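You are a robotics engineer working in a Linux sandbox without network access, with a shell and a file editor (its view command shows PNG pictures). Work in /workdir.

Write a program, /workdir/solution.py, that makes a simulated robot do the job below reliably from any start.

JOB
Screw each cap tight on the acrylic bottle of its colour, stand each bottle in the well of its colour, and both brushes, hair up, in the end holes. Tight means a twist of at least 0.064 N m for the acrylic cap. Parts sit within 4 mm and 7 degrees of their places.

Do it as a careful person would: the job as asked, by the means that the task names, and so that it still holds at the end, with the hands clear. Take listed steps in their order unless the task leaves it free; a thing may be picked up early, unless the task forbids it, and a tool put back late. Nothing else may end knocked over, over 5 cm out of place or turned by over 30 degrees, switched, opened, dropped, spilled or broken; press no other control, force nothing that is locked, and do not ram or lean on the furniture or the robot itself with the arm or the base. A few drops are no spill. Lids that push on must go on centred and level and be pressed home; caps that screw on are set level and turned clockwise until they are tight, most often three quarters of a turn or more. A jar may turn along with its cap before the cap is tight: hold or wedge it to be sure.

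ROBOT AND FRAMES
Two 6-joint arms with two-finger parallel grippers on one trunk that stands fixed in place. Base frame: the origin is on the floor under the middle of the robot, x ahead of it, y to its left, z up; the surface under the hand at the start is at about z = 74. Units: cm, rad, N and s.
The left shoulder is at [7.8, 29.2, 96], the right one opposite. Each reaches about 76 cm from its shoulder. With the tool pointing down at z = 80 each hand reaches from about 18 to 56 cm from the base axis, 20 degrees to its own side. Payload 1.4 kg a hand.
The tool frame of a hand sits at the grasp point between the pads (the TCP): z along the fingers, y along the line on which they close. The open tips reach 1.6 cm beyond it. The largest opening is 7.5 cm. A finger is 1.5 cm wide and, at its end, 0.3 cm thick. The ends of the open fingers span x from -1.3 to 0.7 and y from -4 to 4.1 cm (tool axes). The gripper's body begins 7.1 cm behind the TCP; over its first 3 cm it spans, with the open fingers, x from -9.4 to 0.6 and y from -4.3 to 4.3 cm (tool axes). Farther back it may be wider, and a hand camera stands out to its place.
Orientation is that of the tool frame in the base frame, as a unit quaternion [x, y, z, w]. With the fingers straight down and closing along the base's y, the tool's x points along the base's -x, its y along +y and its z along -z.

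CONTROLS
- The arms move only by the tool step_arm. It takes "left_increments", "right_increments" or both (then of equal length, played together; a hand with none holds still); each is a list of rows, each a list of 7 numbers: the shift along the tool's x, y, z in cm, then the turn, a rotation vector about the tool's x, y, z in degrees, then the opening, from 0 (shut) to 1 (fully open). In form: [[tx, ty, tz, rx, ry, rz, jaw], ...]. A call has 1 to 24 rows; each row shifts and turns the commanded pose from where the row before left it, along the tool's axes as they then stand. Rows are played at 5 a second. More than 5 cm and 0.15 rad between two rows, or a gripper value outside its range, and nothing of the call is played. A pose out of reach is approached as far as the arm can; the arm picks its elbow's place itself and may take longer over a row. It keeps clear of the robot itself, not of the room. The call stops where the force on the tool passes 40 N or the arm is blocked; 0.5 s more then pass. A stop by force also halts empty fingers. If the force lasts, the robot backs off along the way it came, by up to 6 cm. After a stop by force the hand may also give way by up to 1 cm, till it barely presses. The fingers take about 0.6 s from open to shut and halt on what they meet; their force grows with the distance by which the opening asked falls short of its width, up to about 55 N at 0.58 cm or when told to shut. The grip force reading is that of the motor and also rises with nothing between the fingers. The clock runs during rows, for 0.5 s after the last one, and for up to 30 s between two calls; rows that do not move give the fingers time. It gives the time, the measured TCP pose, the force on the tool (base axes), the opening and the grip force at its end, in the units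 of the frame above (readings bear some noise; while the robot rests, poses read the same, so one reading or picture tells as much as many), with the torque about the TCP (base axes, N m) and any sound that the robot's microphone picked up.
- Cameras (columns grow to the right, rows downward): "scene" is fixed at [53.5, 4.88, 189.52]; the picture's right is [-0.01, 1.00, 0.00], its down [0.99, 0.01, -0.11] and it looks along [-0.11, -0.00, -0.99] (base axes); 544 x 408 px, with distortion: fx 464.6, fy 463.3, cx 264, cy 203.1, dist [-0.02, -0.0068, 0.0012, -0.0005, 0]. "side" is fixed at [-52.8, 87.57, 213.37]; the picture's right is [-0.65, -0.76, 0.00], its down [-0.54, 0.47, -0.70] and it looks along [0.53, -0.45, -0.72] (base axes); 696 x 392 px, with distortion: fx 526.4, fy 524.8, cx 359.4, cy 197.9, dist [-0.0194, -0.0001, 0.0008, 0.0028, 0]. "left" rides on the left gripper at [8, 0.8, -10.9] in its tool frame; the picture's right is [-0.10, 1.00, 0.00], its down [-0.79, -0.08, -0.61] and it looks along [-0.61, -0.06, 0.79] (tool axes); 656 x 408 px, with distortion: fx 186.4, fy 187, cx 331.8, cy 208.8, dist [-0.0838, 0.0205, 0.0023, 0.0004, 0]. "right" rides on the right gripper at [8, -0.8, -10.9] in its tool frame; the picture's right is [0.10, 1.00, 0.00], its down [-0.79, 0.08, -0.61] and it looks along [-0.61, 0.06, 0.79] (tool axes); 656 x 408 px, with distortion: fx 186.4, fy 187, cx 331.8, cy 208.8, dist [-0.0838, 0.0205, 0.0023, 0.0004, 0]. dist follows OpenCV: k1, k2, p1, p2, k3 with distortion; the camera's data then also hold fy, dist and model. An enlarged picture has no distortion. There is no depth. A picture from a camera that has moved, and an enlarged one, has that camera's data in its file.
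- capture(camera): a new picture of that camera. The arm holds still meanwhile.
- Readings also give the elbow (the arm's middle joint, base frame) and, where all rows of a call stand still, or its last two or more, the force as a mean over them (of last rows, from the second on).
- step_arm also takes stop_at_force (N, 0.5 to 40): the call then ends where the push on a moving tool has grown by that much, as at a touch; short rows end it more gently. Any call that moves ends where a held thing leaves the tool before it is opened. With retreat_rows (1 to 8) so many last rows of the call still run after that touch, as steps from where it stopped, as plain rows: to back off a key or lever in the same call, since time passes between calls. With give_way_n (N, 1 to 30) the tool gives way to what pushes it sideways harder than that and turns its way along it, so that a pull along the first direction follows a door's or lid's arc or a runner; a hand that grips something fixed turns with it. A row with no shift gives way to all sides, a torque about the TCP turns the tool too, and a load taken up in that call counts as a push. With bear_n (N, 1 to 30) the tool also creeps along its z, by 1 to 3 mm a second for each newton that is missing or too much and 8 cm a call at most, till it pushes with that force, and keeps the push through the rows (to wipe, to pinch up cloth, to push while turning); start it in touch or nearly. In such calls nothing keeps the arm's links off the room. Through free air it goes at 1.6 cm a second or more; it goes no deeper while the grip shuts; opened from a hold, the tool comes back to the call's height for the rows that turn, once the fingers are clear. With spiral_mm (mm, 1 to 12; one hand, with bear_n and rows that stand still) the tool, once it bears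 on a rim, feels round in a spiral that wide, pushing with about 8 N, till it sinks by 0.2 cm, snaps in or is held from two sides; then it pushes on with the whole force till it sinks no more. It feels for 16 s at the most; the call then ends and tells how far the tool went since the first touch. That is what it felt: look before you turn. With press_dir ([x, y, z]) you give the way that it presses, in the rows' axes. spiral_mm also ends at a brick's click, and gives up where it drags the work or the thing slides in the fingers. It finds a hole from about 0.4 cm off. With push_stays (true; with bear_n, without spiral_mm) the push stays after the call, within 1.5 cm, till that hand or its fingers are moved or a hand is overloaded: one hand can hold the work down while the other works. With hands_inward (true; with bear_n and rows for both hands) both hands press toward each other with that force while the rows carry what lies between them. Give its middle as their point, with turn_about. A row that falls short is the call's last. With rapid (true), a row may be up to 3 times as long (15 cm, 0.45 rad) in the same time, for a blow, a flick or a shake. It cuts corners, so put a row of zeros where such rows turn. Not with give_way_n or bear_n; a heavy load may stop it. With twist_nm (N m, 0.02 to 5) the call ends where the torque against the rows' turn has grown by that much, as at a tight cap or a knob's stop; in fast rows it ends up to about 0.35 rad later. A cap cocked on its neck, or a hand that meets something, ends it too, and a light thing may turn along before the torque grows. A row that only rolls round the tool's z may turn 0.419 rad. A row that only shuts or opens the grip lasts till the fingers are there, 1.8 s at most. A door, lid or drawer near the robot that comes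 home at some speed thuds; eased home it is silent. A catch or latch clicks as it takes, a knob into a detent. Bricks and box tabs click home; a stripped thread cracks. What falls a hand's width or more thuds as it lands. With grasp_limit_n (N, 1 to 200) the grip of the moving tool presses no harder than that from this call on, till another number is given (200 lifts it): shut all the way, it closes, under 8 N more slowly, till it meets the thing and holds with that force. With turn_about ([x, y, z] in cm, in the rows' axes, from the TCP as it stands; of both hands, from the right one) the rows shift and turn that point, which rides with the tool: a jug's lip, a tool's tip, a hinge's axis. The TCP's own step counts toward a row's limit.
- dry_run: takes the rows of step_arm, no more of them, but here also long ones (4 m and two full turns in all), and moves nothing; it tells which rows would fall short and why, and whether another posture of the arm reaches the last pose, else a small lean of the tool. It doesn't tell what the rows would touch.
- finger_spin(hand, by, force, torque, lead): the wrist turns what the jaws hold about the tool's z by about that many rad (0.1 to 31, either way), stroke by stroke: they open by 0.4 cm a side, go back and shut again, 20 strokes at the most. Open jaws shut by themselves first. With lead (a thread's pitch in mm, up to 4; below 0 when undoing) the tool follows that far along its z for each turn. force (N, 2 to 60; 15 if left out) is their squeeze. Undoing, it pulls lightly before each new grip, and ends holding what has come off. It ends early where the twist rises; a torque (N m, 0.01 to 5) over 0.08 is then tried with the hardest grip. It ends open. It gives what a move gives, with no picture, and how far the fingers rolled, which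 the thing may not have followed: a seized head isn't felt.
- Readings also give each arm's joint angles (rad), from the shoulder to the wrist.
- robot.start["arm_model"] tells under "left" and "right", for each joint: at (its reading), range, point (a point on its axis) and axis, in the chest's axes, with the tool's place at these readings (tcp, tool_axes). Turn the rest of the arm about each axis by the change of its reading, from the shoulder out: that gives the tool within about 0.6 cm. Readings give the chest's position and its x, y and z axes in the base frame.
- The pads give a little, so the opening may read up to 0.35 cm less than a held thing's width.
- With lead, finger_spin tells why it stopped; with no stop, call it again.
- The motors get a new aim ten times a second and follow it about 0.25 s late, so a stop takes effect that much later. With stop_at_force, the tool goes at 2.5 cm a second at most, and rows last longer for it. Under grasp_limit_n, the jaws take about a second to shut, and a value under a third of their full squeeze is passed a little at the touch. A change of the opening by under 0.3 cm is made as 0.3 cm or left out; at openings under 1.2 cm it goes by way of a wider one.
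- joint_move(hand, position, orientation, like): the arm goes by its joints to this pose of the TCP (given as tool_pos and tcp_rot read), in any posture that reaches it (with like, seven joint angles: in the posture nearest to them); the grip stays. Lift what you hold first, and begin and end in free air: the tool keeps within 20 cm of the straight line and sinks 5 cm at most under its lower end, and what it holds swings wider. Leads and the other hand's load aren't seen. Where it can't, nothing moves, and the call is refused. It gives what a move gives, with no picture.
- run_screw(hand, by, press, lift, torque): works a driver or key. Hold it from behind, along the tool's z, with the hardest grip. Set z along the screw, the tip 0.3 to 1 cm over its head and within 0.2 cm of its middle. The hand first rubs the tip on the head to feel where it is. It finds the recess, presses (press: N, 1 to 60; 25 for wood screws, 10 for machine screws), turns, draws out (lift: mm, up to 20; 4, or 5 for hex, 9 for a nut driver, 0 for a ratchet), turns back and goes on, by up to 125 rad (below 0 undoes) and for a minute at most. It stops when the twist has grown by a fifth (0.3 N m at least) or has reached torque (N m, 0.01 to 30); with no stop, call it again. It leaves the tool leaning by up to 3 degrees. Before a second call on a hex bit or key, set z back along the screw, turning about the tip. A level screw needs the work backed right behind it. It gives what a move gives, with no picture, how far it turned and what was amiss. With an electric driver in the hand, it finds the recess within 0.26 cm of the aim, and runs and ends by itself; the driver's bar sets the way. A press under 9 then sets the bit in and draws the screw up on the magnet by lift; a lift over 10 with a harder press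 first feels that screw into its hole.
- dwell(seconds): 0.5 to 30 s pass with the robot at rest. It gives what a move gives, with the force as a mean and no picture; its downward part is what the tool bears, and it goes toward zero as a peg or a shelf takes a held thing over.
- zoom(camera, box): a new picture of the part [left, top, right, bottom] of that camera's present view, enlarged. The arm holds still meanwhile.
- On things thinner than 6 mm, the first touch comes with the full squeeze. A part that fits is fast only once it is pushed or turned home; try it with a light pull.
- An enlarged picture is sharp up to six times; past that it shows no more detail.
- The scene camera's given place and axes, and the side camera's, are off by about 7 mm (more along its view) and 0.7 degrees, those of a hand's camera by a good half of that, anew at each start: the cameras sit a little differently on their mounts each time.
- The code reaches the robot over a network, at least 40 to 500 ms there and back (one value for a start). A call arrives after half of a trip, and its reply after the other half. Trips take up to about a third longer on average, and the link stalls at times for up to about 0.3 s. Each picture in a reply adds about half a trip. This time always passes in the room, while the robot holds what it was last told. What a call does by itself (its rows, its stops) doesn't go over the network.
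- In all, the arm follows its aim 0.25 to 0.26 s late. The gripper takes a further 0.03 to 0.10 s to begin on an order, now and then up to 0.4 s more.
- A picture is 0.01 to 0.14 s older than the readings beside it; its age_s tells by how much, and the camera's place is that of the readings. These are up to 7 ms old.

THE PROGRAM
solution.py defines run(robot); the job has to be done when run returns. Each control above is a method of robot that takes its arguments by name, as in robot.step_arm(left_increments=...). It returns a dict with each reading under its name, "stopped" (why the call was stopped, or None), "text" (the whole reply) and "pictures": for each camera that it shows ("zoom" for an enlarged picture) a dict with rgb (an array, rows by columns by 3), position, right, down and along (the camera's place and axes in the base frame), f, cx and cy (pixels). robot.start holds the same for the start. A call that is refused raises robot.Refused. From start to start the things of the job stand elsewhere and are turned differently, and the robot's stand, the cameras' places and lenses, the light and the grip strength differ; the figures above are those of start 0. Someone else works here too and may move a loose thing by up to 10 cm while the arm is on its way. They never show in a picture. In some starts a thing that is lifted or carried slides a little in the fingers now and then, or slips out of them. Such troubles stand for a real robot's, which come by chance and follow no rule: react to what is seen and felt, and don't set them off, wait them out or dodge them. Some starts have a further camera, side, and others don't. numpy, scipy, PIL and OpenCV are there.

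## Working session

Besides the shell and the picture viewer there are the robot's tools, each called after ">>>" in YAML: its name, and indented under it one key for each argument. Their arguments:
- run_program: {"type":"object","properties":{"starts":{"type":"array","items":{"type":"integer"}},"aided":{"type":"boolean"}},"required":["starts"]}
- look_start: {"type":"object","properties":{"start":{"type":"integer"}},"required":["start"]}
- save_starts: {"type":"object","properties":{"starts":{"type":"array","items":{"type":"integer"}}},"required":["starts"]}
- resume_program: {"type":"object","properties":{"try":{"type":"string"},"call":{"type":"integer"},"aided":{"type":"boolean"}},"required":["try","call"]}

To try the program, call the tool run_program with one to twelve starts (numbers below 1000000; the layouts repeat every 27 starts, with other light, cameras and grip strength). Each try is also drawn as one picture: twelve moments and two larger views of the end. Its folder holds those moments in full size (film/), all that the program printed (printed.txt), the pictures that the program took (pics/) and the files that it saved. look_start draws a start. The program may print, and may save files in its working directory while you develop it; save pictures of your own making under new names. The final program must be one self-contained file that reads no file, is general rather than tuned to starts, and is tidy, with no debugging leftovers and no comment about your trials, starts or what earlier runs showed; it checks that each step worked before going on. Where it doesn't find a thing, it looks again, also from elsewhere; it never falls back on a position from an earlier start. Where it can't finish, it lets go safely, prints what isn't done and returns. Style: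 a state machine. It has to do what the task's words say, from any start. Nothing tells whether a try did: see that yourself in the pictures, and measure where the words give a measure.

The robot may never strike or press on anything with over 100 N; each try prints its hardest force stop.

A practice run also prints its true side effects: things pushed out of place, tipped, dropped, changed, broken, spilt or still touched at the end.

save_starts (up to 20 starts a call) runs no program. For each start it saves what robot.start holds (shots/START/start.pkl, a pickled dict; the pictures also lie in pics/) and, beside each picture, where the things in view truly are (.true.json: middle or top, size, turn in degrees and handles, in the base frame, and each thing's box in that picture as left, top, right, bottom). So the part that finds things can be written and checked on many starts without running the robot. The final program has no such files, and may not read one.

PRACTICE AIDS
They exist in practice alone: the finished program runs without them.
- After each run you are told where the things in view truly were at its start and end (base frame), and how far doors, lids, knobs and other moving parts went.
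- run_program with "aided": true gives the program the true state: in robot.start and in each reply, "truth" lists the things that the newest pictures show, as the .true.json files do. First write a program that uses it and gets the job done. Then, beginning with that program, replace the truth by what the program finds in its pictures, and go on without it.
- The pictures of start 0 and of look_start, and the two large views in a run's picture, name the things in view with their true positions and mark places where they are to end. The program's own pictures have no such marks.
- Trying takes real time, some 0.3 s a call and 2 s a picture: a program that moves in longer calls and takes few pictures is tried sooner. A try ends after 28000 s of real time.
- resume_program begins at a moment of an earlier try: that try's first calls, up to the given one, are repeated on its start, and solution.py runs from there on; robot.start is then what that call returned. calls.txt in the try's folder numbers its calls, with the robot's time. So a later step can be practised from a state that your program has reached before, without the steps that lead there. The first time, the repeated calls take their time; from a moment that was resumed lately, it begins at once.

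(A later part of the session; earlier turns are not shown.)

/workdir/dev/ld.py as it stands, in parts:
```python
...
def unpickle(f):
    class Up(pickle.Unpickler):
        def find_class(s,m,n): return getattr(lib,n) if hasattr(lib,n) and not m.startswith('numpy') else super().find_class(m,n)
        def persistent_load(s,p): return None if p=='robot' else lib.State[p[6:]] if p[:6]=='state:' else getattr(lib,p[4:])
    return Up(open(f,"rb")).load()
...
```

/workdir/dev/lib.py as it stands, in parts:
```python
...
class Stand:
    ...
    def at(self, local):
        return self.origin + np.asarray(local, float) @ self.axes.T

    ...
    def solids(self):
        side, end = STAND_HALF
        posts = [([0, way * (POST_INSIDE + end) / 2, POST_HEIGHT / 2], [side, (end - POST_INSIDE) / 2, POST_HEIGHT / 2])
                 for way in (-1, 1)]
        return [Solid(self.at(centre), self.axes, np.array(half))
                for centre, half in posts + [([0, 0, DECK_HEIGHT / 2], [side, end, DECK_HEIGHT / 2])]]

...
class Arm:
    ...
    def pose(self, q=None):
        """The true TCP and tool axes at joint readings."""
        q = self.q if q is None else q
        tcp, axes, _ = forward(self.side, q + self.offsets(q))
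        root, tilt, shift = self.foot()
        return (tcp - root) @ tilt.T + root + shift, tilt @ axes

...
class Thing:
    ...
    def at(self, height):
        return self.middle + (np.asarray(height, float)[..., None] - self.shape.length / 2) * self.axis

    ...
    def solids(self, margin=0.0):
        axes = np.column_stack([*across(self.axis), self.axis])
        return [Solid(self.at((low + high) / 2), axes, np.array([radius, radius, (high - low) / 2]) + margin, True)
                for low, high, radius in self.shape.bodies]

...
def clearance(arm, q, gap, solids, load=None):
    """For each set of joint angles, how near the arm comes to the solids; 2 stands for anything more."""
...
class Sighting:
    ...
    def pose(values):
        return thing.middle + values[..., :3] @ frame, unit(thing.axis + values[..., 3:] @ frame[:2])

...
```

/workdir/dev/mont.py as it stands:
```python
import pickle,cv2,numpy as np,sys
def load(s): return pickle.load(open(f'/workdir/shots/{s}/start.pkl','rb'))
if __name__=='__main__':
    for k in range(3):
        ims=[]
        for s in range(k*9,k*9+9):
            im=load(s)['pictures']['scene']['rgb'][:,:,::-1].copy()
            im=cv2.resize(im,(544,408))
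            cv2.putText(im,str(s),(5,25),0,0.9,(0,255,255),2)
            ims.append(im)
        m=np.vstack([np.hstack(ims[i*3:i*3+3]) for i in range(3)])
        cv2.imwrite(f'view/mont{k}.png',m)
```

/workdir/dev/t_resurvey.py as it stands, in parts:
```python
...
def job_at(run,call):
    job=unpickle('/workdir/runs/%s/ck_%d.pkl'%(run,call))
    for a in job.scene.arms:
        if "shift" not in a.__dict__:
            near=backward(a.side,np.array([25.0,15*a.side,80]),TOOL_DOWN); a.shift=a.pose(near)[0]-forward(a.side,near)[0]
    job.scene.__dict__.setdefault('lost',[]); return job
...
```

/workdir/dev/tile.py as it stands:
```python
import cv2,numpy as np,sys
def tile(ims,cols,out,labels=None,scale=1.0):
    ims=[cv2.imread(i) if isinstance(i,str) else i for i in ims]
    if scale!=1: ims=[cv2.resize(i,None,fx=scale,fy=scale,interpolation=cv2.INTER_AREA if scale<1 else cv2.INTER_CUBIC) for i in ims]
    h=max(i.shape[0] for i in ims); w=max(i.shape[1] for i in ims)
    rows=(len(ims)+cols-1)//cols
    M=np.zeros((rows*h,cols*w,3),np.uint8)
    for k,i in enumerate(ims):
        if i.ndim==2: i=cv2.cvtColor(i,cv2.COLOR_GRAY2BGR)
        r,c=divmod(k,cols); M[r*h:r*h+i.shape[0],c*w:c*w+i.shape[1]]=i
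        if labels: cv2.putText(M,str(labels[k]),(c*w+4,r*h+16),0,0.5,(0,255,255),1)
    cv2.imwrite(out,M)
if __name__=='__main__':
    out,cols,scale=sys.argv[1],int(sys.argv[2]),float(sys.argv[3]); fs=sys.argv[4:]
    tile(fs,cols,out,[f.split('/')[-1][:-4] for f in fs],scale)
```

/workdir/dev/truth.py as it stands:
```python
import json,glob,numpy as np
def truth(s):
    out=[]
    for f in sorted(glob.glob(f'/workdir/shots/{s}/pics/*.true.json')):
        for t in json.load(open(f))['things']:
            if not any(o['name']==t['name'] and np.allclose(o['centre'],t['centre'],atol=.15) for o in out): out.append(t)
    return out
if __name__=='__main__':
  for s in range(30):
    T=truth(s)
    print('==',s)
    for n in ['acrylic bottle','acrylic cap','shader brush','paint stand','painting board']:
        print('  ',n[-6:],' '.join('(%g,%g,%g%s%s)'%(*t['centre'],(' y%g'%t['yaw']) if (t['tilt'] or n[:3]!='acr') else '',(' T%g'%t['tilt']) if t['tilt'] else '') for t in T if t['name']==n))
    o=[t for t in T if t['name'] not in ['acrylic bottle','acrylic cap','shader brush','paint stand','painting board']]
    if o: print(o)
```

View /workdir/view/a.png

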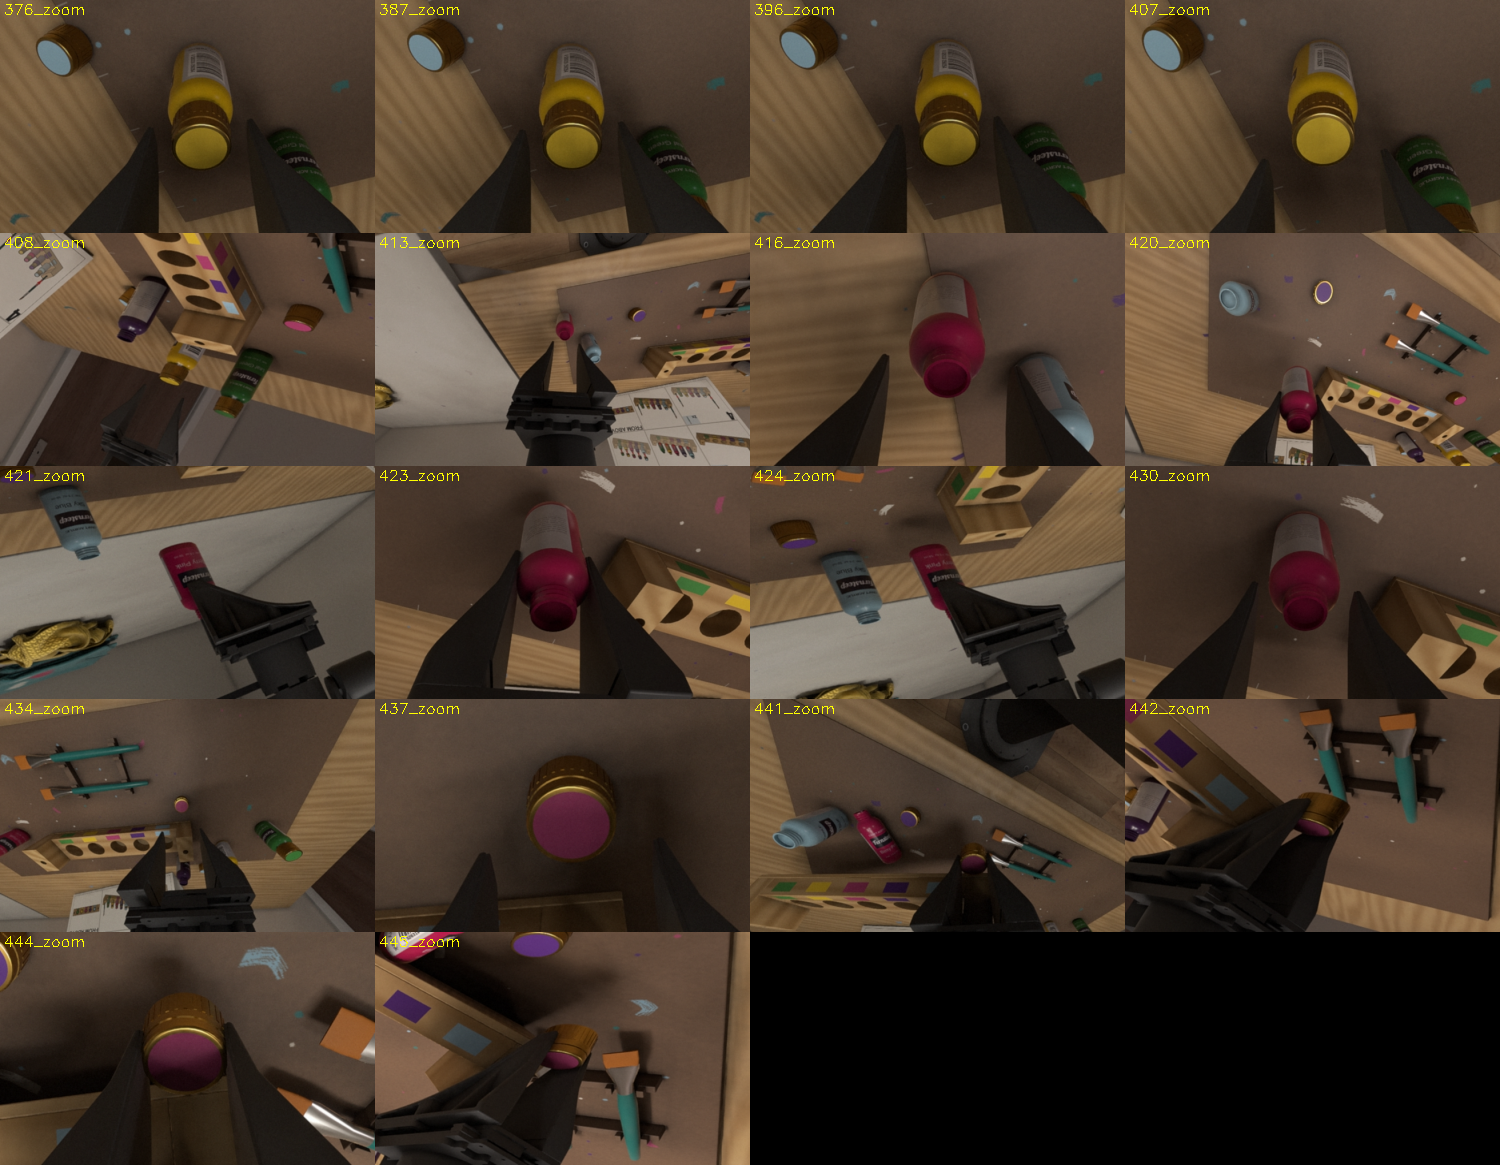

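```bash
cd /workdir; cat parts/70_planning.py; cat dev/t_sends.py | head -30
```

```text
# ---------------------------------------------------------------- planning

BACK_OFF = 3.2                          # cm before a grasp
JAW_ROOM, RELEASE_ROOM = 1.6, 0.9       # cm by which the jaws are wider than a thing, before and after holding it
LEAST_ROOM, LEAST_CLEARANCE = 0.06, 0.15
TOWARD_CAMERA = unit([8, 0, -10.9])     # from the TCP, in tool axes
AZIMUTHS = degrees(0, 345, 15)
TURNING_STEP = np.radians(10)
TUCKED = backward(1, arm_root(1) + [25, 0, 4], TOOL_DOWN)[1:]
PARKED = np.array([-1.18, -0.08, 1.68, 1.32, 0.59, -1.82])      # out at the side, with the camera on the board


@dataclass
class Transfer:
    """One way to take a thing to a goal."""
    arm: Arm
    thing: Thing
    goal: Thing
    held: Thing                         # the thing in tool axes
    width: float
    pick: np.ndarray                    # joint angles at the grasp
    cost: float
    onto: Thing = None                  # the bottle, if the goal is on its neck


def frame_of(axis):
    return np.stack([*across(axis), axis], -1)


def holds_of(thing):
    """Ways in which a thing can lie between the jaws: (the thing in tool axes, its width there, a cost)."""
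    axes = about(1, degrees(-175, 180, 5)) @ -UP
    end_on = (np.abs(axes @ TOWARD_CAMERA) > 0.87) & (thing.shape is not CAP)       # and thus hard to measure
    return [(replace(thing, middle=depth * UP + (thing.shape.length / 2 - height) * axis, axis=axis), width, fee + more)
            for height, depth, width, fee in thing.shape.grips for axis, more in zip(axes, 1.5 * end_on)]


def pose_to_hold(thing, held, axes):
    """The tool pose nearest to the given axes at which what is held coincides with a thing."""
    axes = turn_onto(axes @ held.axis, thing.axis) @ axes
    return thing.middle - axes @ held.middle, axes


def lifted(arm, tcp, height):
    """A TCP higher up, and drawn out from under the edge of the robot's bar."""
    free = (BAR_ROOM[-1].sum(0) + arm.shift)[0] + 2.2
    return tcp + height * UP + np.clip(free - tcp[..., :1], 0, 0.8 * height) * [1, 0, 0]


def best_poses(arm, thing, holds, spare, solids, strictness=1.0):
    """For each hold, the cost and the joint angles of the best way to have the hand on a thing."""
    helds, widths, fees = (np.array(part)[:, None] for part in zip(*holds))
    frames = frame_of(np.array([held.axis for held in helds[:, 0]]))
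    axes = frame_of(thing.axis) @ about(2, AZIMUTHS) @ inverse(frames)[:, None]
    tcp = thing.middle - apply(axes, np.array([held.middle for held in helds[:, 0]])[:, None])
    q = arm.joints(np.stack([tcp, tcp - BACK_OFF * axes[..., 2], lifted(arm, tcp, 4.5), lifted(arm, tcp, 8)]), axes)
    if thing.shape is not BRUSH or thing.tilt() > 0.5:
        q[3] = np.where(joint_room(q[3])[..., None] > joint_room(q[2])[..., None].clip(0, 0.3), q[3], q[2])
    room, lean = joint_room(q).min(0), np.arccos(np.clip(-axes[..., 2, 2], -1, 1))
    clear = np.zeros(room.shape)
    for width in np.unique(widths):
        trial = (room > strictness * LEAST_ROOM) & (lean < 1.6) & (widths == width)
        clear[trial] = np.vstack([clearance(arm, q[:, trial], width + spare, solids),
                                  clearance(arm, q[:2, trial], width + spare, thing.solids())]).min(0)
    cost = (3 * np.maximum(0.3 - room, 0) + 0.7 * np.maximum(1.0 - clear, 0) + 0.25 * lean + 0.3 * lean ** 2
            + 0.06 * np.abs(q[0, ..., 5]) + 0.1 * np.abs(q[0, ..., 4] - np.pi / 2) + fees)
    if thing.tilt() < 0.05 and thing.at(0)[2] > BOARD_Z + 0.4:      # necks and wells want a straight push
        cost += {CAP: 6, CAPPED: 2.5}.get(thing.shape, 0) * np.maximum(lean - 0.2, 0)
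    cost = np.where(clear > strictness * LEAST_CLEARANCE, cost, np.inf)
    best = np.arange(len(holds)), cost.argmin(1)
    return cost[best], q[0][best]


def turning_arc(scene, arm, bottle, without):
    """Tool axes along a clockwise stroke round the cap of a bottle; None if there is little room for one."""
    outward = np.arctan2(*(bottle.middle - arm_root(arm.side))[1::-1])
    height, depth, width, _ = CAP_GRIP
    axes = tool_axes(outward - TURNING_STEP * np.arange(-12, 13), 0.0)
    q = arm.joints(bottle.at(CAP_TIGHT + height + depth + np.array([[0], [BACK_OFF]])), axes)
    free = joint_room(q).min(0) > 0.1
    free[free] = clearance(arm, q[0, free], width + JAW_ROOM, scene.obstacles(arm, without)) > 0.4
    runs = np.split(np.arange(len(free)), np.flatnonzero(np.diff(free)) + 1)
    longest = max(runs, key=lambda run: free[run].sum())
    return axes[longest[max(len(longest) // 2 - 8, 0):][:16]] if free[longest].sum() >= 13 else None


def turners(scene, bottle, without):
    """The arms that can turn the cap of a bottle where it stands, each with its stroke, the best first."""
    if bottle.tilt() > 0.1 or scene.inside_board(bottle.middle) < 2.2:
        return []
    arcs = [(arm, turning_arc(scene, arm, bottle, without)) for arm in scene.arms]
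    return sorted([(arm, arc) for arm, arc in arcs if arc is not None],
                  key=lambda option: 0.1 * abs(norm(bottle.middle - arm_root(option[0].side)) - 36) - len(option[1]))


def free_places(scene, thing, toward, count):
    """Free places on the board with their costs, the handiest for a thing on its way toward a point first."""
    feet = scene.on_board(np.arange(-13, 14, 2.0), np.arange(-36, 37, 2.0), BOARD_Z)
    solids = [solid for solid in scene.solids([thing]) if solid.half.max() < 30]
    room = np.min([solid.distance(feet + height * UP) for solid in solids for height in (0.5, 1.6)], axis=0)
    reach = [norm((feet - arm_root(side))[:, :2]) for side in (np.sign(thing.middle[1]), np.sign(toward[1]))]
    cost = (0.25 * np.maximum(7 - room, 0) + 0.15 * np.maximum(7 - scene.inside_board(feet), 0)
            + 0.1 * np.maximum(27 - feet[:, 0], 0) + 0.005 * (norm(feet - toward) + norm(feet - thing.middle)))
    cost += sum(0.5 * np.maximum(16 - norm(feet - other.middle), 0) for other in scene.lost)
    order = np.argsort(cost + sum(0.05 * np.maximum(np.abs(r - 35) - 8, 0) for r in reach))
    chosen = []
    for i in order[room[order] > 3.4]:
        if len(chosen) < count and all(norm(feet[i] - other) > 5 for other, _ in chosen):
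            chosen.append((feet[i], cost[i]))
    return chosen


def stopovers(scene, thing, toward):
    """Poses in which a thing can be set down, with their costs: first none, then standing ones, then lying ones."""
    yield []
    if thing.shape is not BRUSH:
        yield [(thing.put(foot), cost) for foot, cost in free_places(scene, thing, toward, 22)]
    solids = [solid for solid in scene.solids([thing]) if solid.half.max() < 30]
    lying = [(replace(thing, middle=foot + thing.shape.radius * UP, axis=axis), cost + 1)
             for foot, cost in free_places(scene, thing, toward, 7) for axis in about(2, AZIMUTHS[::3]) @ [1.0, 0, 0]]
    yield [(pose, cost) for pose, cost in lying if min(s.distance(pose.balls()[0]).min() for s in solids) > 2.5]


def next_transfer(scene, thing, toward, goal=None, suits=None):
    """The first step of the cheapest way to take a thing to a goal, or else to any free place that suits."""
    holds = holds_of(thing)
    obstacles = [scene.obstacles(arm, [thing]) for arm in scene.arms]

    def ways(pose, spare):
        options = [best_poses(arm, pose, holds, spare, solids) for arm, solids in zip(scene.arms, obstacles)]
        return [np.concatenate(part) for part in zip(*options)]

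    first, picks = ways(thing.righted(), JAW_ROOM)
    first = first + np.random.default_rng(thing.failures).uniform(0, 0.4 * thing.failures, len(first))
    poses, costs, fees, ends, best = [], [], [], [], None
    if goal is not None:
        poses, costs, fees, ends = [goal], [1.3 * ways(goal, RELEASE_ROOM)[0]], [0.0], [0.0]
    for more in stopovers(scene, thing, toward) if np.isfinite(first).any() else []:
        for pose, fee in more:
            poses, costs, fees = poses + [pose], costs + [ways(pose, JAW_ROOM)[0]], fees + [fee]
            ends.append(0.0 if goal is None and pose.tilt() < 0.1 and suits(pose) else np.inf)
        if not poses:
            continue
        table, left = np.array(costs), np.array(ends)
        for _ in range(2):
            left = np.minimum(left, (1 + (table[:, None] + table).min(2) ** 2 + fees + left).min(1))
        total = 1 + (first + table) ** 2 + (fees + left)[:, None]
        place, way = np.unravel_index(total.argmin(), total.shape)
        if np.isfinite(total[place, way]):
            arm, hold = divmod(way, len(holds))
            best = Transfer(scene.arms[arm], thing, poses[place], *holds[hold][:2], picks[way], total[place, way])
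            if best.cost < (12 if more or thing.shape is BRUSH else 2.8):
                break
    return best


def toward_capping(scene, bottle, cap):
    """The next transfer on the way to having a cap on its bottle, at a place where it can be turned."""
    def turnable(pose):
        return bool(turners(scene, pose, [bottle, cap]))

    if not turnable(bottle):
        return next_transfer(scene, bottle, bottle.middle if cap.middle is None else cap.middle, suits=turnable)
    if cap.is_askew():
        return next_transfer(scene, cap, bottle.middle, suits=lambda pose: True)
    goal = cap.put(bottle.at(CAP_SET))
    transfer = next_transfer(scene, cap, bottle.middle, goal)
    return transfer and replace(transfer, onto=bottle if transfer.goal is goal else None)


def toward_home(scene, thing):
    """The next transfer on the way to a bottle's well, or to the handier of the free holes."""
    free = [foot for foot in scene.homes(thing)
            if all(solid.distance(foot + 7.5 * UP) > 0 for solid in scene.clutter([thing]))]
    transfers = [next_transfer(scene, thing, foot, thing.put(foot)) for foot in free]
    return min(filter(None, transfers), key=lambda transfer: transfer.cost, default=None)


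def handiest(scene, arm, goals):
    """Of some goals with their costs, the best for what a hand holds, and the joint angles there."""
    solids, hold = scene.obstacles(arm), [(arm.load, arm.gap, 0.0)]
    goals = goals + [(replace(goal, middle=goal.middle + 0.3 * UP, axis=unit(UP + 0.45 * way)), fee + 0.9)
                     for goal, fee in goals if goal.shape is CAP and goal.tilt() < 0.01 and goal.at(0)[2] < BOARD_Z + 1
                     for way in about(2, AZIMUTHS[::3])[..., 0]]          # a cap set down askew drops onto its rim
    options = [(*best_poses(arm, goal, hold, RELEASE_ROOM, solids, 0.3), goal, fee) for goal, fee in goals]
    cost, q, goal, _ = min(options, key=lambda option: option[0][0] + option[3])
    if np.isinf(cost[0]):
        raise Trouble(f"the {arm.name} hand can't set down the {goal.shape.name} as it holds it")
    return goal, q[0]


def make_room(scene, plan, things):
    """A transfer that takes away a neighbour which keeps a plan for some things from working."""
    def distance(other):
        return min(norm(other.middle - thing.middle) for thing in things if thing.middle is not None)

    def works_without(others):
        with scene.hiding(others):
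            return plan(scene, *things) is not None

    near = sorted([other for other in scene.usable() if other not in things and not scene.is_home(other)
                   and distance(other) < 22], key=distance)
    if not near or not works_without(near):
        return None
    near = [other for other in near if works_without([other])] or near
    transfers = (next_transfer(scene, other, other.middle, suits=lambda pose: distance(pose) > 22) for other in near)
    return next(filter(None, transfers), None)


def rise(arm, q, height):
    """Joint angles up from q until hand and load are above a height, giving way where the reach ends."""
    tcp, axes = arm.pose(q)
    centres, radii = arm.balls(q, arm.opening, arm.load)
    lift = max(height - (centres[:, 2] - radii).min(), 0)
    shifts = np.array(sorted(np.arange(-10, 16, 0.5), key=abs))[:, None] * unit((arm_root(arm.side) - tcp) * [1, 1, 0])
    options = arm.joints(lifted(arm, tcp, np.linspace(0, lift, int(lift) + 2)[:, None, None]) + shifts, axes)
    room = np.minimum(joint_room(options), min(LEAST_ROOM, joint_room(q) - 0.005))
    way = options[np.arange(len(options)), room.argmax(1)]
    if room.max(1).min() < -0.3:
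        return None
    return np.clip(way, np.minimum(JOINT_LOW + 0.01, q), np.maximum(JOINT_HIGH - 0.01, q))


def route(scene, arm, goal):
    """A path of joint angles to a goal: up, over everything, and down; None if there is none."""
    solids = scene.obstacles(arm) + scene.other_arms(arm)
    here, there = clearance(arm, np.array([arm.q, goal]), arm.opening, solids, arm.load)
    allowed = min(here - 0.1, there - 0.1, 0.2)
    for extra in (0, 2, 5, 9, 13) if there > -0.15 else ():
        up, down = rise(arm, arm.q, CEILING + extra), rise(arm, goal, CEILING + extra)
        if up is None or down is None or \
                clearance(arm, np.vstack([up, down]), arm.opening, solids, arm.load).min() < allowed:
            continue
        tucked = [np.append(q[0], TUCKED + [-0.02 * extra, 0, 0, 0, 0]) for q in (up[-1], down[-1])]
        for stations in ([up[-1], down[-1]], [up[-1], (tucked[0] + tucked[1]) / 2, down[-1]],
                         [up[-1], *tucked, down[-1]]):
            over = np.vstack([np.linspace(a, b, 30) for a, b in zip(stations, stations[1:])])
            clear = clearance(arm, over, arm.opening, solids + [ceiling(CEILING - 1.5)], arm.load)
            if clear.min() > min(1.0, clear[0] - 0.05, clear[-1] - 0.05):
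                return np.vstack([up, over, down[::-1]])
    return None


def viewpoints(scene, arm, target, distances, steepness, rng):
    """Joint angles, and the camera's places, at which a hand camera has a target in the clear part of its view."""
    count = 4000
    axes = tool_axes(rng.uniform(-2.2, 2.2, count), rng.uniform(-0.35, 1.2, count))
    axes = axes @ about(0, rng.uniform(-0.45, 0.45, count))
    eyes = target - axes @ unit([-0.2, 0, 1]) * rng.uniform(*distances, (count, 1))
    q = arm.joints(eyes - axes @ arm.camera.mount_place, axes)
    usable = np.flatnonzero((joint_room(q) > 0.15) & (unit(eyes - target)[:, 2] > steepness))[:500]
    usable = usable[clearance(arm, q[usable], FULL_GAP, scene.obstacles(arm) + [ceiling(CEILING + 1)]) > 1.9]
    return q[usable], eyes[usable]
import sys; sys.path.insert(0,'/workdir/dev')
from ld import *
S=unpickle('runs/%s/sends.pkl'%sys.argv[1]); a,b=int(sys.argv[2]),int(sys.argv[3])
for s in S:
    if a<=s['n']<=b:
        A=s['aims'][-1]; p=forward(s['side'],np.array([A,s['q']]))[0]
        print(s['n'],'%.0f'%s['t'],s['side'],'/'.join(s['where'][:3])[:28].ljust(28),len(s['aims']),'q',s['q'],'aim-q',np.round((A-s['q'])*1000).astype(int),'d',p[0]-p[1],'F',s['force'],(s['stopped'] or '')[:20])
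```

```bash
cd /workdir; cat parts/85_eyes.py parts/60_scene.py
```

```text
# ----------------------------------------------------------------- looking

STAND_COUNT = 130                       # edge points that make a view of the whole stand trustworthy


class Surveyor:
    """Moves the hands through free air, and uses the cameras to keep the scene up to date."""

    def __init__(self, robot):
        self.arms = [Arm(robot, name) for name in ("left", "right")]
        self.scene, self.overhead = Scene(self.arms), Camera(robot, "scene")
        self.rng = np.random.default_rng(0)

    def other(self, arm):
        return self.arms[arm is self.arms[0]]

    def travel(self, arm, goals, stride=3.0):
        """Go to the first of some sets of joint angles to which there is a way."""
        for goal in np.atleast_2d(goals)[:8]:
            path = route(self.scene, arm, goal)
            if path is not None:
                return arm.follow(path, stride)
        raise Trouble(f"no free way for the {arm.name} arm")

    def park(self, arm):
        if not arm.parked:
            self.travel(arm, PARKED)
            arm.parked = True

    def park_both(self):
        for arm in sorted(self.arms, key=lambda arm: -arm.side * arm.pose()[0][1]):
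            self.park(arm)

    def move(self, arm, goals, stride=3.0):
        """Travel with the other hand out of the way."""
        self.park(self.other(arm))
        if arm.parked:
            arm.anchor()                # a stop of the other arm resets this one's commanded pose, too
        self.travel(arm, goals, stride)

    def look_at(self, points, distances, earlier):
        """A picture of the points by the nearer hand, from another side than earlier ones; None if out of reach."""
        target = points.mean(0)
        arm = min(self.arms, key=lambda arm: norm(target - arm_root(arm.side)))
        q, eyes = viewpoints(self.scene, arm, target, distances, 0.55, self.rng)
        if not len(q):
            return None
        rays = unit(eyes - target)
        others = [unit(view.place - target) for view in earlier if view.shows(view.project(target))]
        novelty = np.min([np.full(len(q), 0.7)] + [angle_between(rays, other) for other in others], axis=0)
        self.move(arm, q[np.argsort(0.12 * norm(q - arm.q) - 0.6 * rays[:, 2] - novelty)])
        return self.look_from(arm, points)

    def look_from(self, arm, points):
        """A picture by a hand's camera, whose pose is corrected by the landmarks in it."""
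        view = arm.camera.look(points)
        if locate_camera(self.scene, view, (0.012, 0.35), self.rng):
            arm.note(view)
        return view

    def look_down(self, points):
        """A picture by the overhead camera, with the arms masked."""
        view = self.overhead.look(points)
        for arm in self.arms:
            joints = np.vstack([*forward(arm.side, arm.q)[2], arm.camera.pose_at(arm.q)[0]])
            view.hide(np.vstack([np.linspace(a, b, 9) for a, b in zip(joints, joints[1:])]), 6.5)
        return view

    def watch(self, arm, points):
        """A picture of the points by the other, parked hand, with the working arm masked."""
        view = self.other(arm).camera.look(points)
        centres, radii = arm.balls(arm.q, arm.gap)
        view.hide(centres, radii + 0.2)
        return view

    def stands_in_view(self, look):
        """Poses at which pictures show the stand, each with its picture."""
        for candidate in stand_candidates(look(np.stack(grid([20, 70], [-45, 45], BOARD_Z), 1))):
            view = look(candidate.corners(3))
            stand = fit_stand(candidate, view, [], 0.8, self.rng)
            if stand:
                yield stand, view

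    def find_stand(self):
        """Look for the stand on its board from above and, failing that, with each hand."""
        scene = self.scene
        for arm in [None] + self.arms:
            if arm:
                self.move(arm, backward(arm.side, np.array([30, 12 * arm.side, 112]), tool_axes(-0.3 * arm.side, 0.8)))
            for scene.stand, view in self.stands_in_view(arm.camera.look if arm else self.look_down):
                scene.lay_board()
                if locate_camera(scene, view, (0.012, 0.7), self.rng) > STAND_COUNT:
                    if not arm:
                        self.overhead.adopt(view)
                    return
            scene.stand = scene.board = None
        raise Trouble("the stand is not to be found")

    def follow_stand(self):
        """Find the stand anew if it has been moved on its board."""
        view = self.look_down(self.scene.stand.corners(3))
        if not fit_stand(self.scene.stand, view, self.scene.clutter(), 0.3, self.rng):
            self.scene.stand = next(self.stands_in_view(self.look_down), [self.scene.stand])[0]

    def calibrate(self, arm):
        """Learn an arm's errors from pictures of the stand in many postures; gives the pictures."""
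        stand, postures, views = self.scene.stand, [], []
        arm.errors, arm.stations = arm.USUAL_ERRORS, []
        for _ in range(16):
            target = stand.at([0, self.rng.uniform(-4, 4), DECK_HEIGHT])
            q, eyes = viewpoints(self.scene, arm, target, (21, 30), 0.6, self.rng)
            q = q[stand.local(eyes)[:, 0] < 4]
            if not len(q):
                continue
            apart = norm((q[:, None] - postures) * [2, 1, 1, 1, 1.5, 0.7]).min(1) if postures else -norm(q - q.mean(0))
            self.move(arm, q[np.argsort(-apart)])
            postures.append(arm.q)
            view = arm.camera.look(stand.corners(4 if len(views) < 2 else 2))
            if locate_camera(self.scene, view, (0.015, 0.4) if views else (0.05, 1.5), self.rng) > STAND_COUNT:
                views.append(view)
                arm.note(view)
                if arm.calibrate() < 2.5 and len(views) >= 8:
                    return views
        raise Trouble(f"the {arm.name} hand's camera doesn't make out the stand")

    def sweep(self):
        """Pictures of the board and the table round it, from above and by both hands."""
        scene, views = self.scene, []
        self.park_both()
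        self.follow_stand()
        for arm in self.arms:
            self.look_from(arm, scene.stand.corners(2))
        tiles = [self.look_down(scene.on_board([x - 14, x + 14], [y - 16, y + 16], BOARD_Z))
                 for x, y in zip(*grid([-10, 10], [-42, -14, 14, 42]))]
        for view in tiles:
            locate_camera(scene, view, (0.002, 0.15), self.rng)
        for y, x in zip(*grid([-42, -21, 0, 21, 42], [-9, 9])):
            view = self.look_at(scene.on_board([x - 13, x + 13], [y - 13, y + 13], BOARD_Z + 2), (26, 33), views)
            views += [view] if view else []
        return tiles + views

    def survey(self, views=()):
        """Check all known things and look for the others; where a spot stays unclear, from nearer by."""
        scene, views = self.scene, list(views) + self.sweep()
        for arm in self.arms:
            arm.calibrate()
        review(scene, views, self.rng)
        scene.lost = []
        for spot in search(scene, views, self.rng, any(thing.failures for thing in scene.things()))[:6]:
            if scene.missing() and scene.room_at(spot) > 1.5:
                near = []
                for _ in range(3):
                    near += filter(None, [self.look_at(cube(spot, 7), (20, 26), near)])
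                search(scene, near, self.rng, True)
        if scene.missing():
            search(scene, views, self.rng, True)
# ------------------------------------------------------------------- scene

BOARD_HALF, BOARD_OFFSET = np.array([16.5, 40.0, 0.3]), -4.6
REST_HEIGHT, REST_BARS = 1.17, [4.1, 12.9]     # the rest on which the brushes lie, and where its bars cross them
BAR = np.array([(3.5, 0, 81.9), (11.9, 43.5, 2.4)])        # middle and half sizes of the bar that carries the arms
BAR_ROOM = np.array([[(3.5, 0, 82.2), (13.1, 44.5, 3.4)], [(3.5, 0, 83.85), (13.7, 44.5, 2.35)]])   # barred to them
CEILING = 86.0                          # above all that stands on the board, except for the brushes
MOST_FAILURES = 6                       # after so many, a thing is left alone
EVERYWHERE = np.array([300.0, 300.0, 50.0])


class Scene:
    """What is known of the workplace."""

    def __init__(self, arms):
        self.arms, self.stand, self.board, self.hues, self.rests = arms, None, None, None, []
        self.caps = [Thing(CAP, paint) for paint in range(5)]
        self.bottles = [Thing(BOTTLE, paint) for paint in range(5)]
        self.brushes = [Thing(BRUSH), Thing(BRUSH)]
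        self.lost = []                  # things as they were last known, if they have gone missing since the survey

    def things(self):
        """A cap that is on its bottle counts as part of it."""
        loose = [cap for cap, bottle in zip(self.caps, self.bottles) if bottle.shape is BOTTLE]
        return self.bottles + self.brushes + loose

    def missing(self):
        return [thing for thing in self.things() if thing.middle is None]

    def lose(self, thing):
        self.lost.append(replace(thing))
        thing.middle = None

    def usable(self):
        return [thing for thing in self.things() if thing.middle is not None and thing.failures < MOST_FAILURES]

    @contextmanager
    def hiding(self, things):
        """The scene as it would be without some things."""
        places = [thing.middle for thing in things]
        for thing in things:
            thing.middle = None
        try:
            yield
        finally:
            for thing, place in zip(things, places):
                thing.middle = place

    def homes(self, thing):
        """Where the foot of a thing may be at the end."""
        return {CAPPED: self.stand.wells()[thing.paint or 0][None], BRUSH: self.stand.holes()}.get(thing.shape, [])

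    def is_home(self, thing):
        return thing.middle is not None and thing.tilt() < 0.12 and any(
            norm(thing.at(0) - foot) < 0.9 for foot in self.homes(thing))

    def lay_rests(self):
        """Put in the bars of the rest under the brushes that lie on it."""
        for brush in self.brushes:
            if brush.middle is not None and brush.tilt() > 1.4 and brush.middle[2] > BOARD_Z + REST_HEIGHT \
                    and all(rest.distance(brush.at(REST_BARS)).min() > 1.0 for rest in self.rests):
                axes = about(2, np.arctan2(brush.axis[1], brush.axis[0]))
                self.rests += [Solid(bar * [1, 1, 0] + BOARD_Z * UP, axes, np.array([0.55, 2.4, 1.65]))
                               for bar in brush.at(REST_BARS)]

    def lay_board(self):
        self.board = Solid(self.stand.at([BOARD_OFFSET, 0, -BOARD_HALF[2]]), self.stand.axes, BOARD_HALF)

    def on_board(self, x, y, z):
        return self.board.centre * [1, 1, 0] + np.stack(grid(x, y, z), 1) @ self.board.axes.T

    def inside_board(self, points):
        """How far points lie inside the board's rim."""
        return (BOARD_HALF - np.abs((points - self.board.centre) @ self.board.axes))[..., :2].min(-1)

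    def support(self, points):
        return np.where(self.inside_board(points) > 0, BOARD_Z, TABLE_Z)

    def settled(self, thing):
        """A thing that stands about upright on the board or the table, set exactly so."""
        foot = thing.at(0) * [1, 1, 0] + self.support(thing.at(0)) * UP
        return thing.put(foot) if thing.tilt() < 0.1 and norm(foot - thing.at(0)) < 0.35 else thing

    def solids(self, without=()):
        """The table, all that stands on it, and the robot's bar above it."""
        bar = Solid(BAR[0] + np.mean([arm.shift for arm in self.arms], axis=0), np.eye(3), BAR[1])
        found = [ceiling(TABLE_Z), bar] + self.rests
        if self.stand is not None:
            found += [self.board] + self.stand.solids()
        return found + self.clutter(without)

    def clutter(self, without=()):
        return [solid for thing in self.things() if thing.middle is not None and thing not in without
                for solid in thing.solids()]

    def room_at(self, point):
        """How far a point is from anything known but the brushes' rest."""
        return min(solid.distance(point) for solid in self.solids() if solid not in self.rests)

    def depth_of(self, goal):
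        """How far the foot of a thing at a goal lies below the rim of a well, a hole or a neck."""
        return next(rise for rise in np.arange(0, 20, 0.05) if self.room_at(goal.at(0) + (rise + 0.02) * UP) > 0)

    def landmarks(self, eye):
        """Points on the edges of the stand and the board that an eye can see, and their tangents."""
        corners = self.on_board(*np.outer(BOARD_HALF[:2], [-1, 1]), BOARD_Z)[[0, 1, 3, 2, 0]]
        edges = [self.stand.edges(eye)]
        for start, end in zip(corners, corners[1:]):
            drop = (BOARD_Z - TABLE_Z) * UP * (np.cross(end - start, eye - start)[2] > 0)
            edges.append(straight_edge(start - drop, end - drop, int(norm(end - start))))
        points, tangents = (np.vstack(part) for part in zip(*edges))
        seen = in_sight(points, eye, self.solids())
        return points[seen], tangents[seen]

    def backdrop(self):
        """The space behind the board, where a leaflet or anything else may stand."""
        if self.board is None:
            return Solid(np.array([100.0, 0, 75]), np.eye(3), np.array([50.0, 150, 30]))
        axes = self.board.axes @ about(1, 0.35)
        foot = self.on_board(BOARD_HALF[0] + 1.8, 0, TABLE_Z)[0]
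        return Solid(foot + axes @ [40, 0, 14], axes, np.array([40.0, 150, 15]))

    def obstacles(self, arm, without=()):
        """All that an arm has to keep clear of while the other one is parked."""
        feet = [Solid(arm_root(side) + arm.shift - 12 * UP, np.eye(3), np.array([5.5, 5.5, height]), True)
                for side, height in ((arm.side, 17), (-arm.side, 28))]
        lost = [solid for thing in self.lost for solid in thing.solids()]
        return self.solids(without) + lost + feet + barred(arm) + [self.backdrop()]

    def other_arms(self, arm):
        return [Solid(centre, np.eye(3), np.full(3, radius), True)
                for other in self.arms if other is not arm and not other.parked
                for centre, radius in zip(*other.balls(other.q, other.gap)) if radius > 0.4]


def ceiling(height):
    return Solid(np.array([0, 0, height - EVERYWHERE[2]]), np.eye(3), EVERYWHERE)


def barred(arm):
    """The space round the bar that the robot keeps an arm out of."""
    return [Solid(middle + arm.shift, np.eye(3), half) for middle, half in BAR_ROOM]


def clearance(arm, q, gap, solids, load=None):
    """For each set of joint angles, how near the arm comes to the solids; 2 stands for anything more."""
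    centres, radii = arm.balls(q, gap, load)
    centres = np.ascontiguousarray(np.moveaxis(centres, -2, 0)).reshape(len(radii), -1, 3)
    gaps = np.full(centres.shape[1], 2.0)
    if len(gaps):
        low, high = centres.min(1) - radii[:, None] - 2, centres.max(1) + radii[:, None] + 2
        for solid in solids:
            reach = np.abs(solid.axes) @ solid.half
            near = np.all((low < solid.centre + reach) & (high > solid.centre - reach), -1)
            if near.any():
                gaps = np.minimum(gaps, (solid.distance(centres[near]) - radii[near, None]).min(0))
    return gaps.reshape(np.shape(q)[:-1])


def in_sight(points, eye, solids):
    steps = np.minimum(0.3 * 1.18 ** np.arange(30), 0.9 * norm(eye - points)[..., None])
    rays = points[..., None, :] + steps[..., None] * unit(eye - points)[..., None, :]
    clear = np.ones(points.shape[:-1], bool)
    for solid in solids:
        clear &= solid.distance(rays).min(-1) > -0.03
    return clear
```

```bash
cd /workdir; cat dev/ld.py | head -40; python3 dev/t_sends.py 030_start54 384 412; cat > /tmp/a.py <<'E'
import sys; sys.path.insert(0,'/workdir/dev')
from t_resurvey import *
job=job_at('030_start54',384); sc=job.scene; arm=job.worker.arms[0]
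S=unpickle('runs/030_start54/sends.pkl')
print(sc.stand.at([0,0,0]), sc.stand.axes[:,0])
for s in S:
    if s['n'] in (392,393,394):
        print(s['n'],s.keys())
        for q in s['aims']:
            tcp,axes=arm.pose(q)
            c=clearance(arm,q,2.66,sc.stand.solids())
            print(np.round(tcp,1),np.round(axes[:,2],2),np.round(axes[:,0],2),round(float(c),2), np.round(q,2))
E
python3 /tmp/a.py
```

```text
import os; os.environ["OPENBLAS_NUM_THREADS"]="1"
import sys,pickle; sys.path.insert(0,'/workdir/dev')
import lib,__main__
from lib import *
lib._S1,lib._S2=SCREWING[1:3]
lib.Arm.shift=np.zeros(3); lib.Scene.lost=[]
from tile import tile
np.set_printoptions(precision=2,suppress=True,linewidth=200)
def unpickle(f):
    class Up(pickle.Unpickler):
        def find_class(s,m,n): return getattr(lib,n) if hasattr(lib,n) and not m.startswith('numpy') else super().find_class(m,n)
        def persistent_load(s,p): return None if p=='robot' else lib.State[p[6:]] if p[:6]=='state:' else getattr(lib,p[4:])
    return Up(open(f,"rb")).load()
import json,glob
def pic(f):
    j=json.load(open(f[:-4]+'.json')); j['rgb']=cv2.imread(f)[:,:,::-1].copy(); return j
from mont import load
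from truth import truth
class FakeRobot:
    def __init__(s,st): s.start=st
def axis_of(t):
    y,k=np.radians(t['yaw']),np.radians(t['tilt']); return about(2,y)@about(0,k)@UP
def true_scene(s,T=None):
    T=T or truth(s); r=FakeRobot(load(s%27 if s>39 else s)); arms=[Arm(r,h) for h in('left','right')]; sc=Scene(arms)
    S=[t for t in T if t['name']=='paint stand'][0]; sc.stand=Stand(*S['centre'][:2],np.radians(S['yaw']+90)); sc.lay_board()
    for name,L in (('acrylic bottle',sc.bottles[::-1]),('acrylic cap',sc.caps[::-1]),('shader brush',sc.brushes)):
        for t,th in zip([t for t in T if t['name']==name],L): th.middle=np.array(t['centre'],float); th.axis=axis_of(t)
    return sc
def draw(v,pts,col=(0,255,0),im=None,use=None):
    im=v.rgb[:,:,::-1].copy() if im is None else im
    px=v.project(pts)
    for p in (px if use is None else px[use]): cv2.circle(im,tuple(np.clip(p,-1e4,1e4).round().astype(int)),1,col,-1)
    return im
def survey(s):
    """recorded survey of start s, and the true things in its frame"""
    D=unpickle(f'/workdir/dev/survey{s}.pkl'); st=D['stand']
    for v in D['over']+D['sweep']+D['cal'][0]+D['cal'][1]:
        if v.hidden is not None: v.hidden=v.hidden.astype(np.uint8)
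    sc=true_scene(s); R=st.axes@sc.stand.axes.T
    for c in sc.caps:
385 656 -1 follow/travel/park           19 q [-1.18 -0.08  1.68  1.32  0.59 -1.82] aim-q [  0  -4   3   6 -12 -13] d [0.08 0.23 0.17] F [ 1.5 -2.4  0.5] 
387 661 1 follow/travel/move           18 q [0.3  0.52 1.58 1.   1.57 0.27] aim-q [ 0  8 -9 -1 11  9] d [ 0.27  0.06 -0.11] F [-6.7  1.4 -0.3] 
389 662 1 grip/approach/pick           2 q [0.3  0.52 1.58 1.   1.57 0.27] aim-q [ 0  8 -8 -1 11 10] d [ 0.26  0.06 -0.11] F [-5.3  1.4  0.3] 
390 664 1 follow/travel/move           6 q [0.3  0.64 1.71 0.74 1.57 0.27] aim-q [ 0  4  0 -3 11  7] d [ 0.06  0.13 -0.15] F [0.4 0.3 4.1] 
392 666 1 follow/glide/close_on        7 q [0.3  0.7  1.75 0.63 1.58 0.27] aim-q [-1  9 -5 -2  7  2] d [ 0.11  0.1  -0.24] F [-0.3  0.5  2.7] 
393 667 1 grip/close_on/pick           2 q [0.31 0.7  1.75 0.63 1.58 0.27] aim-q [-2  4  0 -5  8  2] d [ 0.13  0.18 -0.16] F [-6.4  1.5  3.5] 
394 672 1 follow/travel/move           20 q [0.96 0.99 0.72 1.43 1.57 1.45] aim-q [  0  10 -30 -21  -7   6] d [ 0.52 -0.98  0.3 ] F [-3.8  6.3 -4.2] 
397 675 1 follow/travel/move           11 q [0.97 1.03 0.93 1.11 1.58 1.46] aim-q [  1  11 -10  -2  -7  -4] d [-0.06 -0.21 -0.24] F [0.5 0.7 2.7] 
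400 678 1 follow/glide/poise           9 q [0.97 1.06 0.97 1.06 1.6  1.46] aim-q [ -2  31  18 -62 -33   0] d [-0.16 -0.6  -1.77] F [-3.3  2.2 28.1] 
401 679 1 settle/poise/lower           3 q [0.97 1.07 0.98 1.05 1.6  1.46] aim-q [ -4  41  20 -75 -51   1] d [-0.3  -0.76 -2.2 ] F [-1.4 -3.  35.5] 
402 680 1 settle/poise/lower           3 q [0.97 1.06 0.97 1.06 1.61 1.46] aim-q [  -8   68   36 -105  -75   -1] d [-0.59 -0.64 -3.79] F [-1.  -0.4 13.9] stopped in row 3 (le
403 681 1 settle/poise/lower           3 q [0.97 1.06 0.98 1.06 1.61 1.46] aim-q [ -4  17   5 -24 -27   1] d [-0.13 -0.26 -0.81] F [-3.4  0.  28.1] 
404 682 1 settle/poise/lower           3 q [0.97 1.07 0.98 1.05 1.61 1.46] aim-q [ -6  26   8 -40 -46   0] d [-0.26 -0.49 -1.24] F [-1.3 -7.5 36. ] 
405 684 1 settle/poise/lower           3 q [0.97 1.05 0.97 1.06 1.61 1.46] aim-q [ -9  54  23 -68 -69   1] d [-0.57 -0.39 -2.85] F [-2.4  0.5 14.4] stopped in row 3 (le
406 685 1 settle/poise/lower           3 q [0.97 1.06 0.98 1.06 1.61 1.46] aim-q [ -3  17   4 -23 -27   1] d [-0.13 -0.3  -0.78] F [-4.6  0.3 28.2] 
407 686 1 settle/poise/lower           3 q [0.97 1.07 0.98 1.06 1.61 1.47] aim-q [ -6  24  11 -45 -47  -2] d [-0.23 -0.54 -1.23] F [-6.   1.7 34.8] 
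408 687 1 settle/poise/lower           3 q [0.97 1.06 0.97 1.07 1.61 1.46] aim-q [-10  51  27 -73 -72 -10] d [-0.56 -0.38 -2.81] F [-5.3  4.1 14.2] stopped in row 3 (le
409 689 1 follow/glide/sink            8 q [0.97 1.08 0.97 1.06 1.61 1.46] aim-q [ -5  22  24 -77 -42  -9] d [ 0.03 -0.82 -1.43] F [-7.9  2.9 36.7] 
410 690 1 follow/glide/sink            6 q [0.97 1.06 0.97 1.07 1.63 1.46] aim-q [ -7  49  34 -78 -52 -10] d [-0.45 -0.22 -2.99] F [-3.8  4.  14.4] stopped in row 5 (le
412 695 1 follow/travel/move           14 q [0.76 0.86 0.91 1.32 1.62 1.13] aim-q [  1 -12  12 -15  -9 -22] d [-0.05 -0.14  0.24] F [ 8.2 -6.1  1.1] 
[48.56  2.95 74.6 ] [ 1. -0.  0.]
392 dict_keys(['n', 't', 'side', 'aims', 'q', 'force', 'moment', 'gap', 'where', 'stopped', 'errors'])
[41.4 18.3 79.2] [ 0.01  0.   -1.  ] [-1.   -0.01 -0.01] -0.07 [0.3  0.65 1.72 0.71 1.58 0.27]
[41.5 18.3 78.5] [ 0.01  0.   -1.  ] [-1.   -0.01 -0.01] -0.08 [0.3  0.67 1.73 0.69 1.58 0.27]
[41.5 18.3 77.9] [ 0.01  0.   -1.  ] [-1.   -0.   -0.01] -0.08 [0.3  0.68 1.74 0.67 1.58 0.27]
[41.5 18.4 77.2] [ 0.01  0.01 -1.  ] [-1.   -0.   -0.01] -0.27 [0.3  0.69 1.74 0.65 1.59 0.27]
[41.5 18.4 76.6] [ 0.01  0.01 -1.  ] [-1.   -0.   -0.01] -0.3 [0.3  0.71 1.75 0.63 1.59 0.27]
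[41.5 18.4 76.6] [ 0.01  0.01 -1.  ] [-1.   -0.   -0.01] -0.3 [0.3  0.71 1.75 0.63 1.59 0.27]
[41.5 18.4 76.6] [ 0.01  0.01 -1.  ] [-1.   -0.   -0.01] -0.3 [0.3  0.71 1.75 0.63 1.59 0.27]
393 dict_keys(['n', 't', 'side', 'aims', 'q', 'force', 'moment', 'gap', 'where', 'stopped', 'errors'])
[41.5 18.4 76.6] [ 0.01  0.01 -1.  ] [-1.   -0.   -0.01] -0.3 [0.3  0.71 1.75 0.63 1.59 0.27]
[41.5 18.4 76.6] [ 0.01  0.01 -1.  ] [-1.   -0.   -0.01] -0.3 [0.3  0.71 1.75 0.63 1.59 0.27]
394 dict_keys(['n', 't', 'side', 'aims', 'q', 'force', 'moment', 'gap', 'where', 'stopped', 'errors'])
[41.3 18.4 79.9] [ 0.01  0.01 -1.  ] [-1.   -0.   -0.01] 0.59 [0.3  0.64 1.72 0.74 1.59 0.27]
[41.3 18.4 82.9] [ 0.01  0.01 -1.  ] [-1.    0.   -0.01] 2.0 [0.3  0.58 1.67 0.83 1.59 0.27]
[41.3 18.4 85.8] [ 0.01  0.01 -1.  ] [-1.    0.   -0.01] 2.0 [0.3  0.54 1.62 0.94 1.59 0.26]
[41.3 18.5 88.8] [ 0.01  0.01 -1.  ] [-1.    0.   -0.01] 2.0 [0.3  0.5  1.55 1.04 1.59 0.26]
[41.5 15.8 89.2] [-0.    0.01 -1.  ] [-1.   -0.05  0.  ] 2.0 [0.36 0.55 1.47 1.08 1.58 0.37]
[41.7 12.8 89.3] [-0.  0. -1.] [-1.   -0.09  0.  ] 2.0 [0.42 0.59 1.39 1.12 1.58 0.48]
[41.6  9.9 89.4] [-0.  0. -1.] [-0.99 -0.14  0.  ] 2.0 [0.48 0.63 1.32 1.15 1.58 0.58]
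[41.3  7.  89.5] [-0.01  0.   -1.  ] [-0.98 -0.19  0.01] 2.0 [0.53 0.68 1.24 1.18 1.57 0.69]
[40.8  4.1 89.6] [-0.01  0.   -1.  ] [-0.97 -0.23  0.01] 2.0 [0.59 0.72 1.17 1.21 1.57 0.79]
[40.1  1.3 89.6] [-0.01  0.   -1.  ] [-0.96 -0.28  0.01] 2.0 [0.65 0.76 1.09 1.24 1.57 0.89]
[39.1 -1.4 89.5] [-0.01  0.   -1.  ] [-0.95 -0.32  0.01] 2.0 [0.71 0.81 1.02 1.27 1.57 0.99]
[38.  -4.1 89.5] [-0.01  0.   -1.  ] [-0.93 -0.36  0.01] 2.0 [0.76 0.85 0.95 1.3  1.57 1.1 ]
[36.8 -6.3 89.4] [-0.01  0.   -1.  ] [-0.92 -0.4   0.01] 2.0 [0.81 0.89 0.88 1.33 1.57 1.19]
[35.8 -8.1 89.3] [-0.01  0.   -1.  ] [-0.9  -0.43  0.01] 2.0 [0.85 0.92 0.83 1.35 1.57 1.26]
[34.8 -9.5 89.2] [-0.01  0.   -1.  ] [-0.89 -0.45  0.01] 2.0 [0.89 0.94 0.78 1.37 1.57 1.32]
[ 33.9 -10.8  89.1] [-0.01  0.   -1.  ] [-0.88 -0.47  0.01] 2.0 [0.92 0.96 0.75 1.38 1.57 1.37]
[ 33.1 -11.8  89. ] [-0.01  0.   -1.  ] [-0.87 -0.49  0.01] 2.0 [0.94 0.98 0.71 1.4  1.57 1.42]
[ 32.4 -12.6  88.9] [-0.01  0.01 -1.  ] [-0.86 -0.51  0.01] 2.0 [0.96 1.   0.69 1.41 1.57 1.46]
[ 32.4 -12.6  88.9] [-0.01  0.01 -1.  ] [-0.86 -0.51  0.01] 2.0 [0.96 1.   0.69 1.41 1.57 1.46]
[ 32.4 -12.6  88.9] [-0.01  0.01 -1.  ] [-0.86 -0.51  0.01] 2.0 [0.96 1.   0.69 1.41 1.57 1.46]
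```

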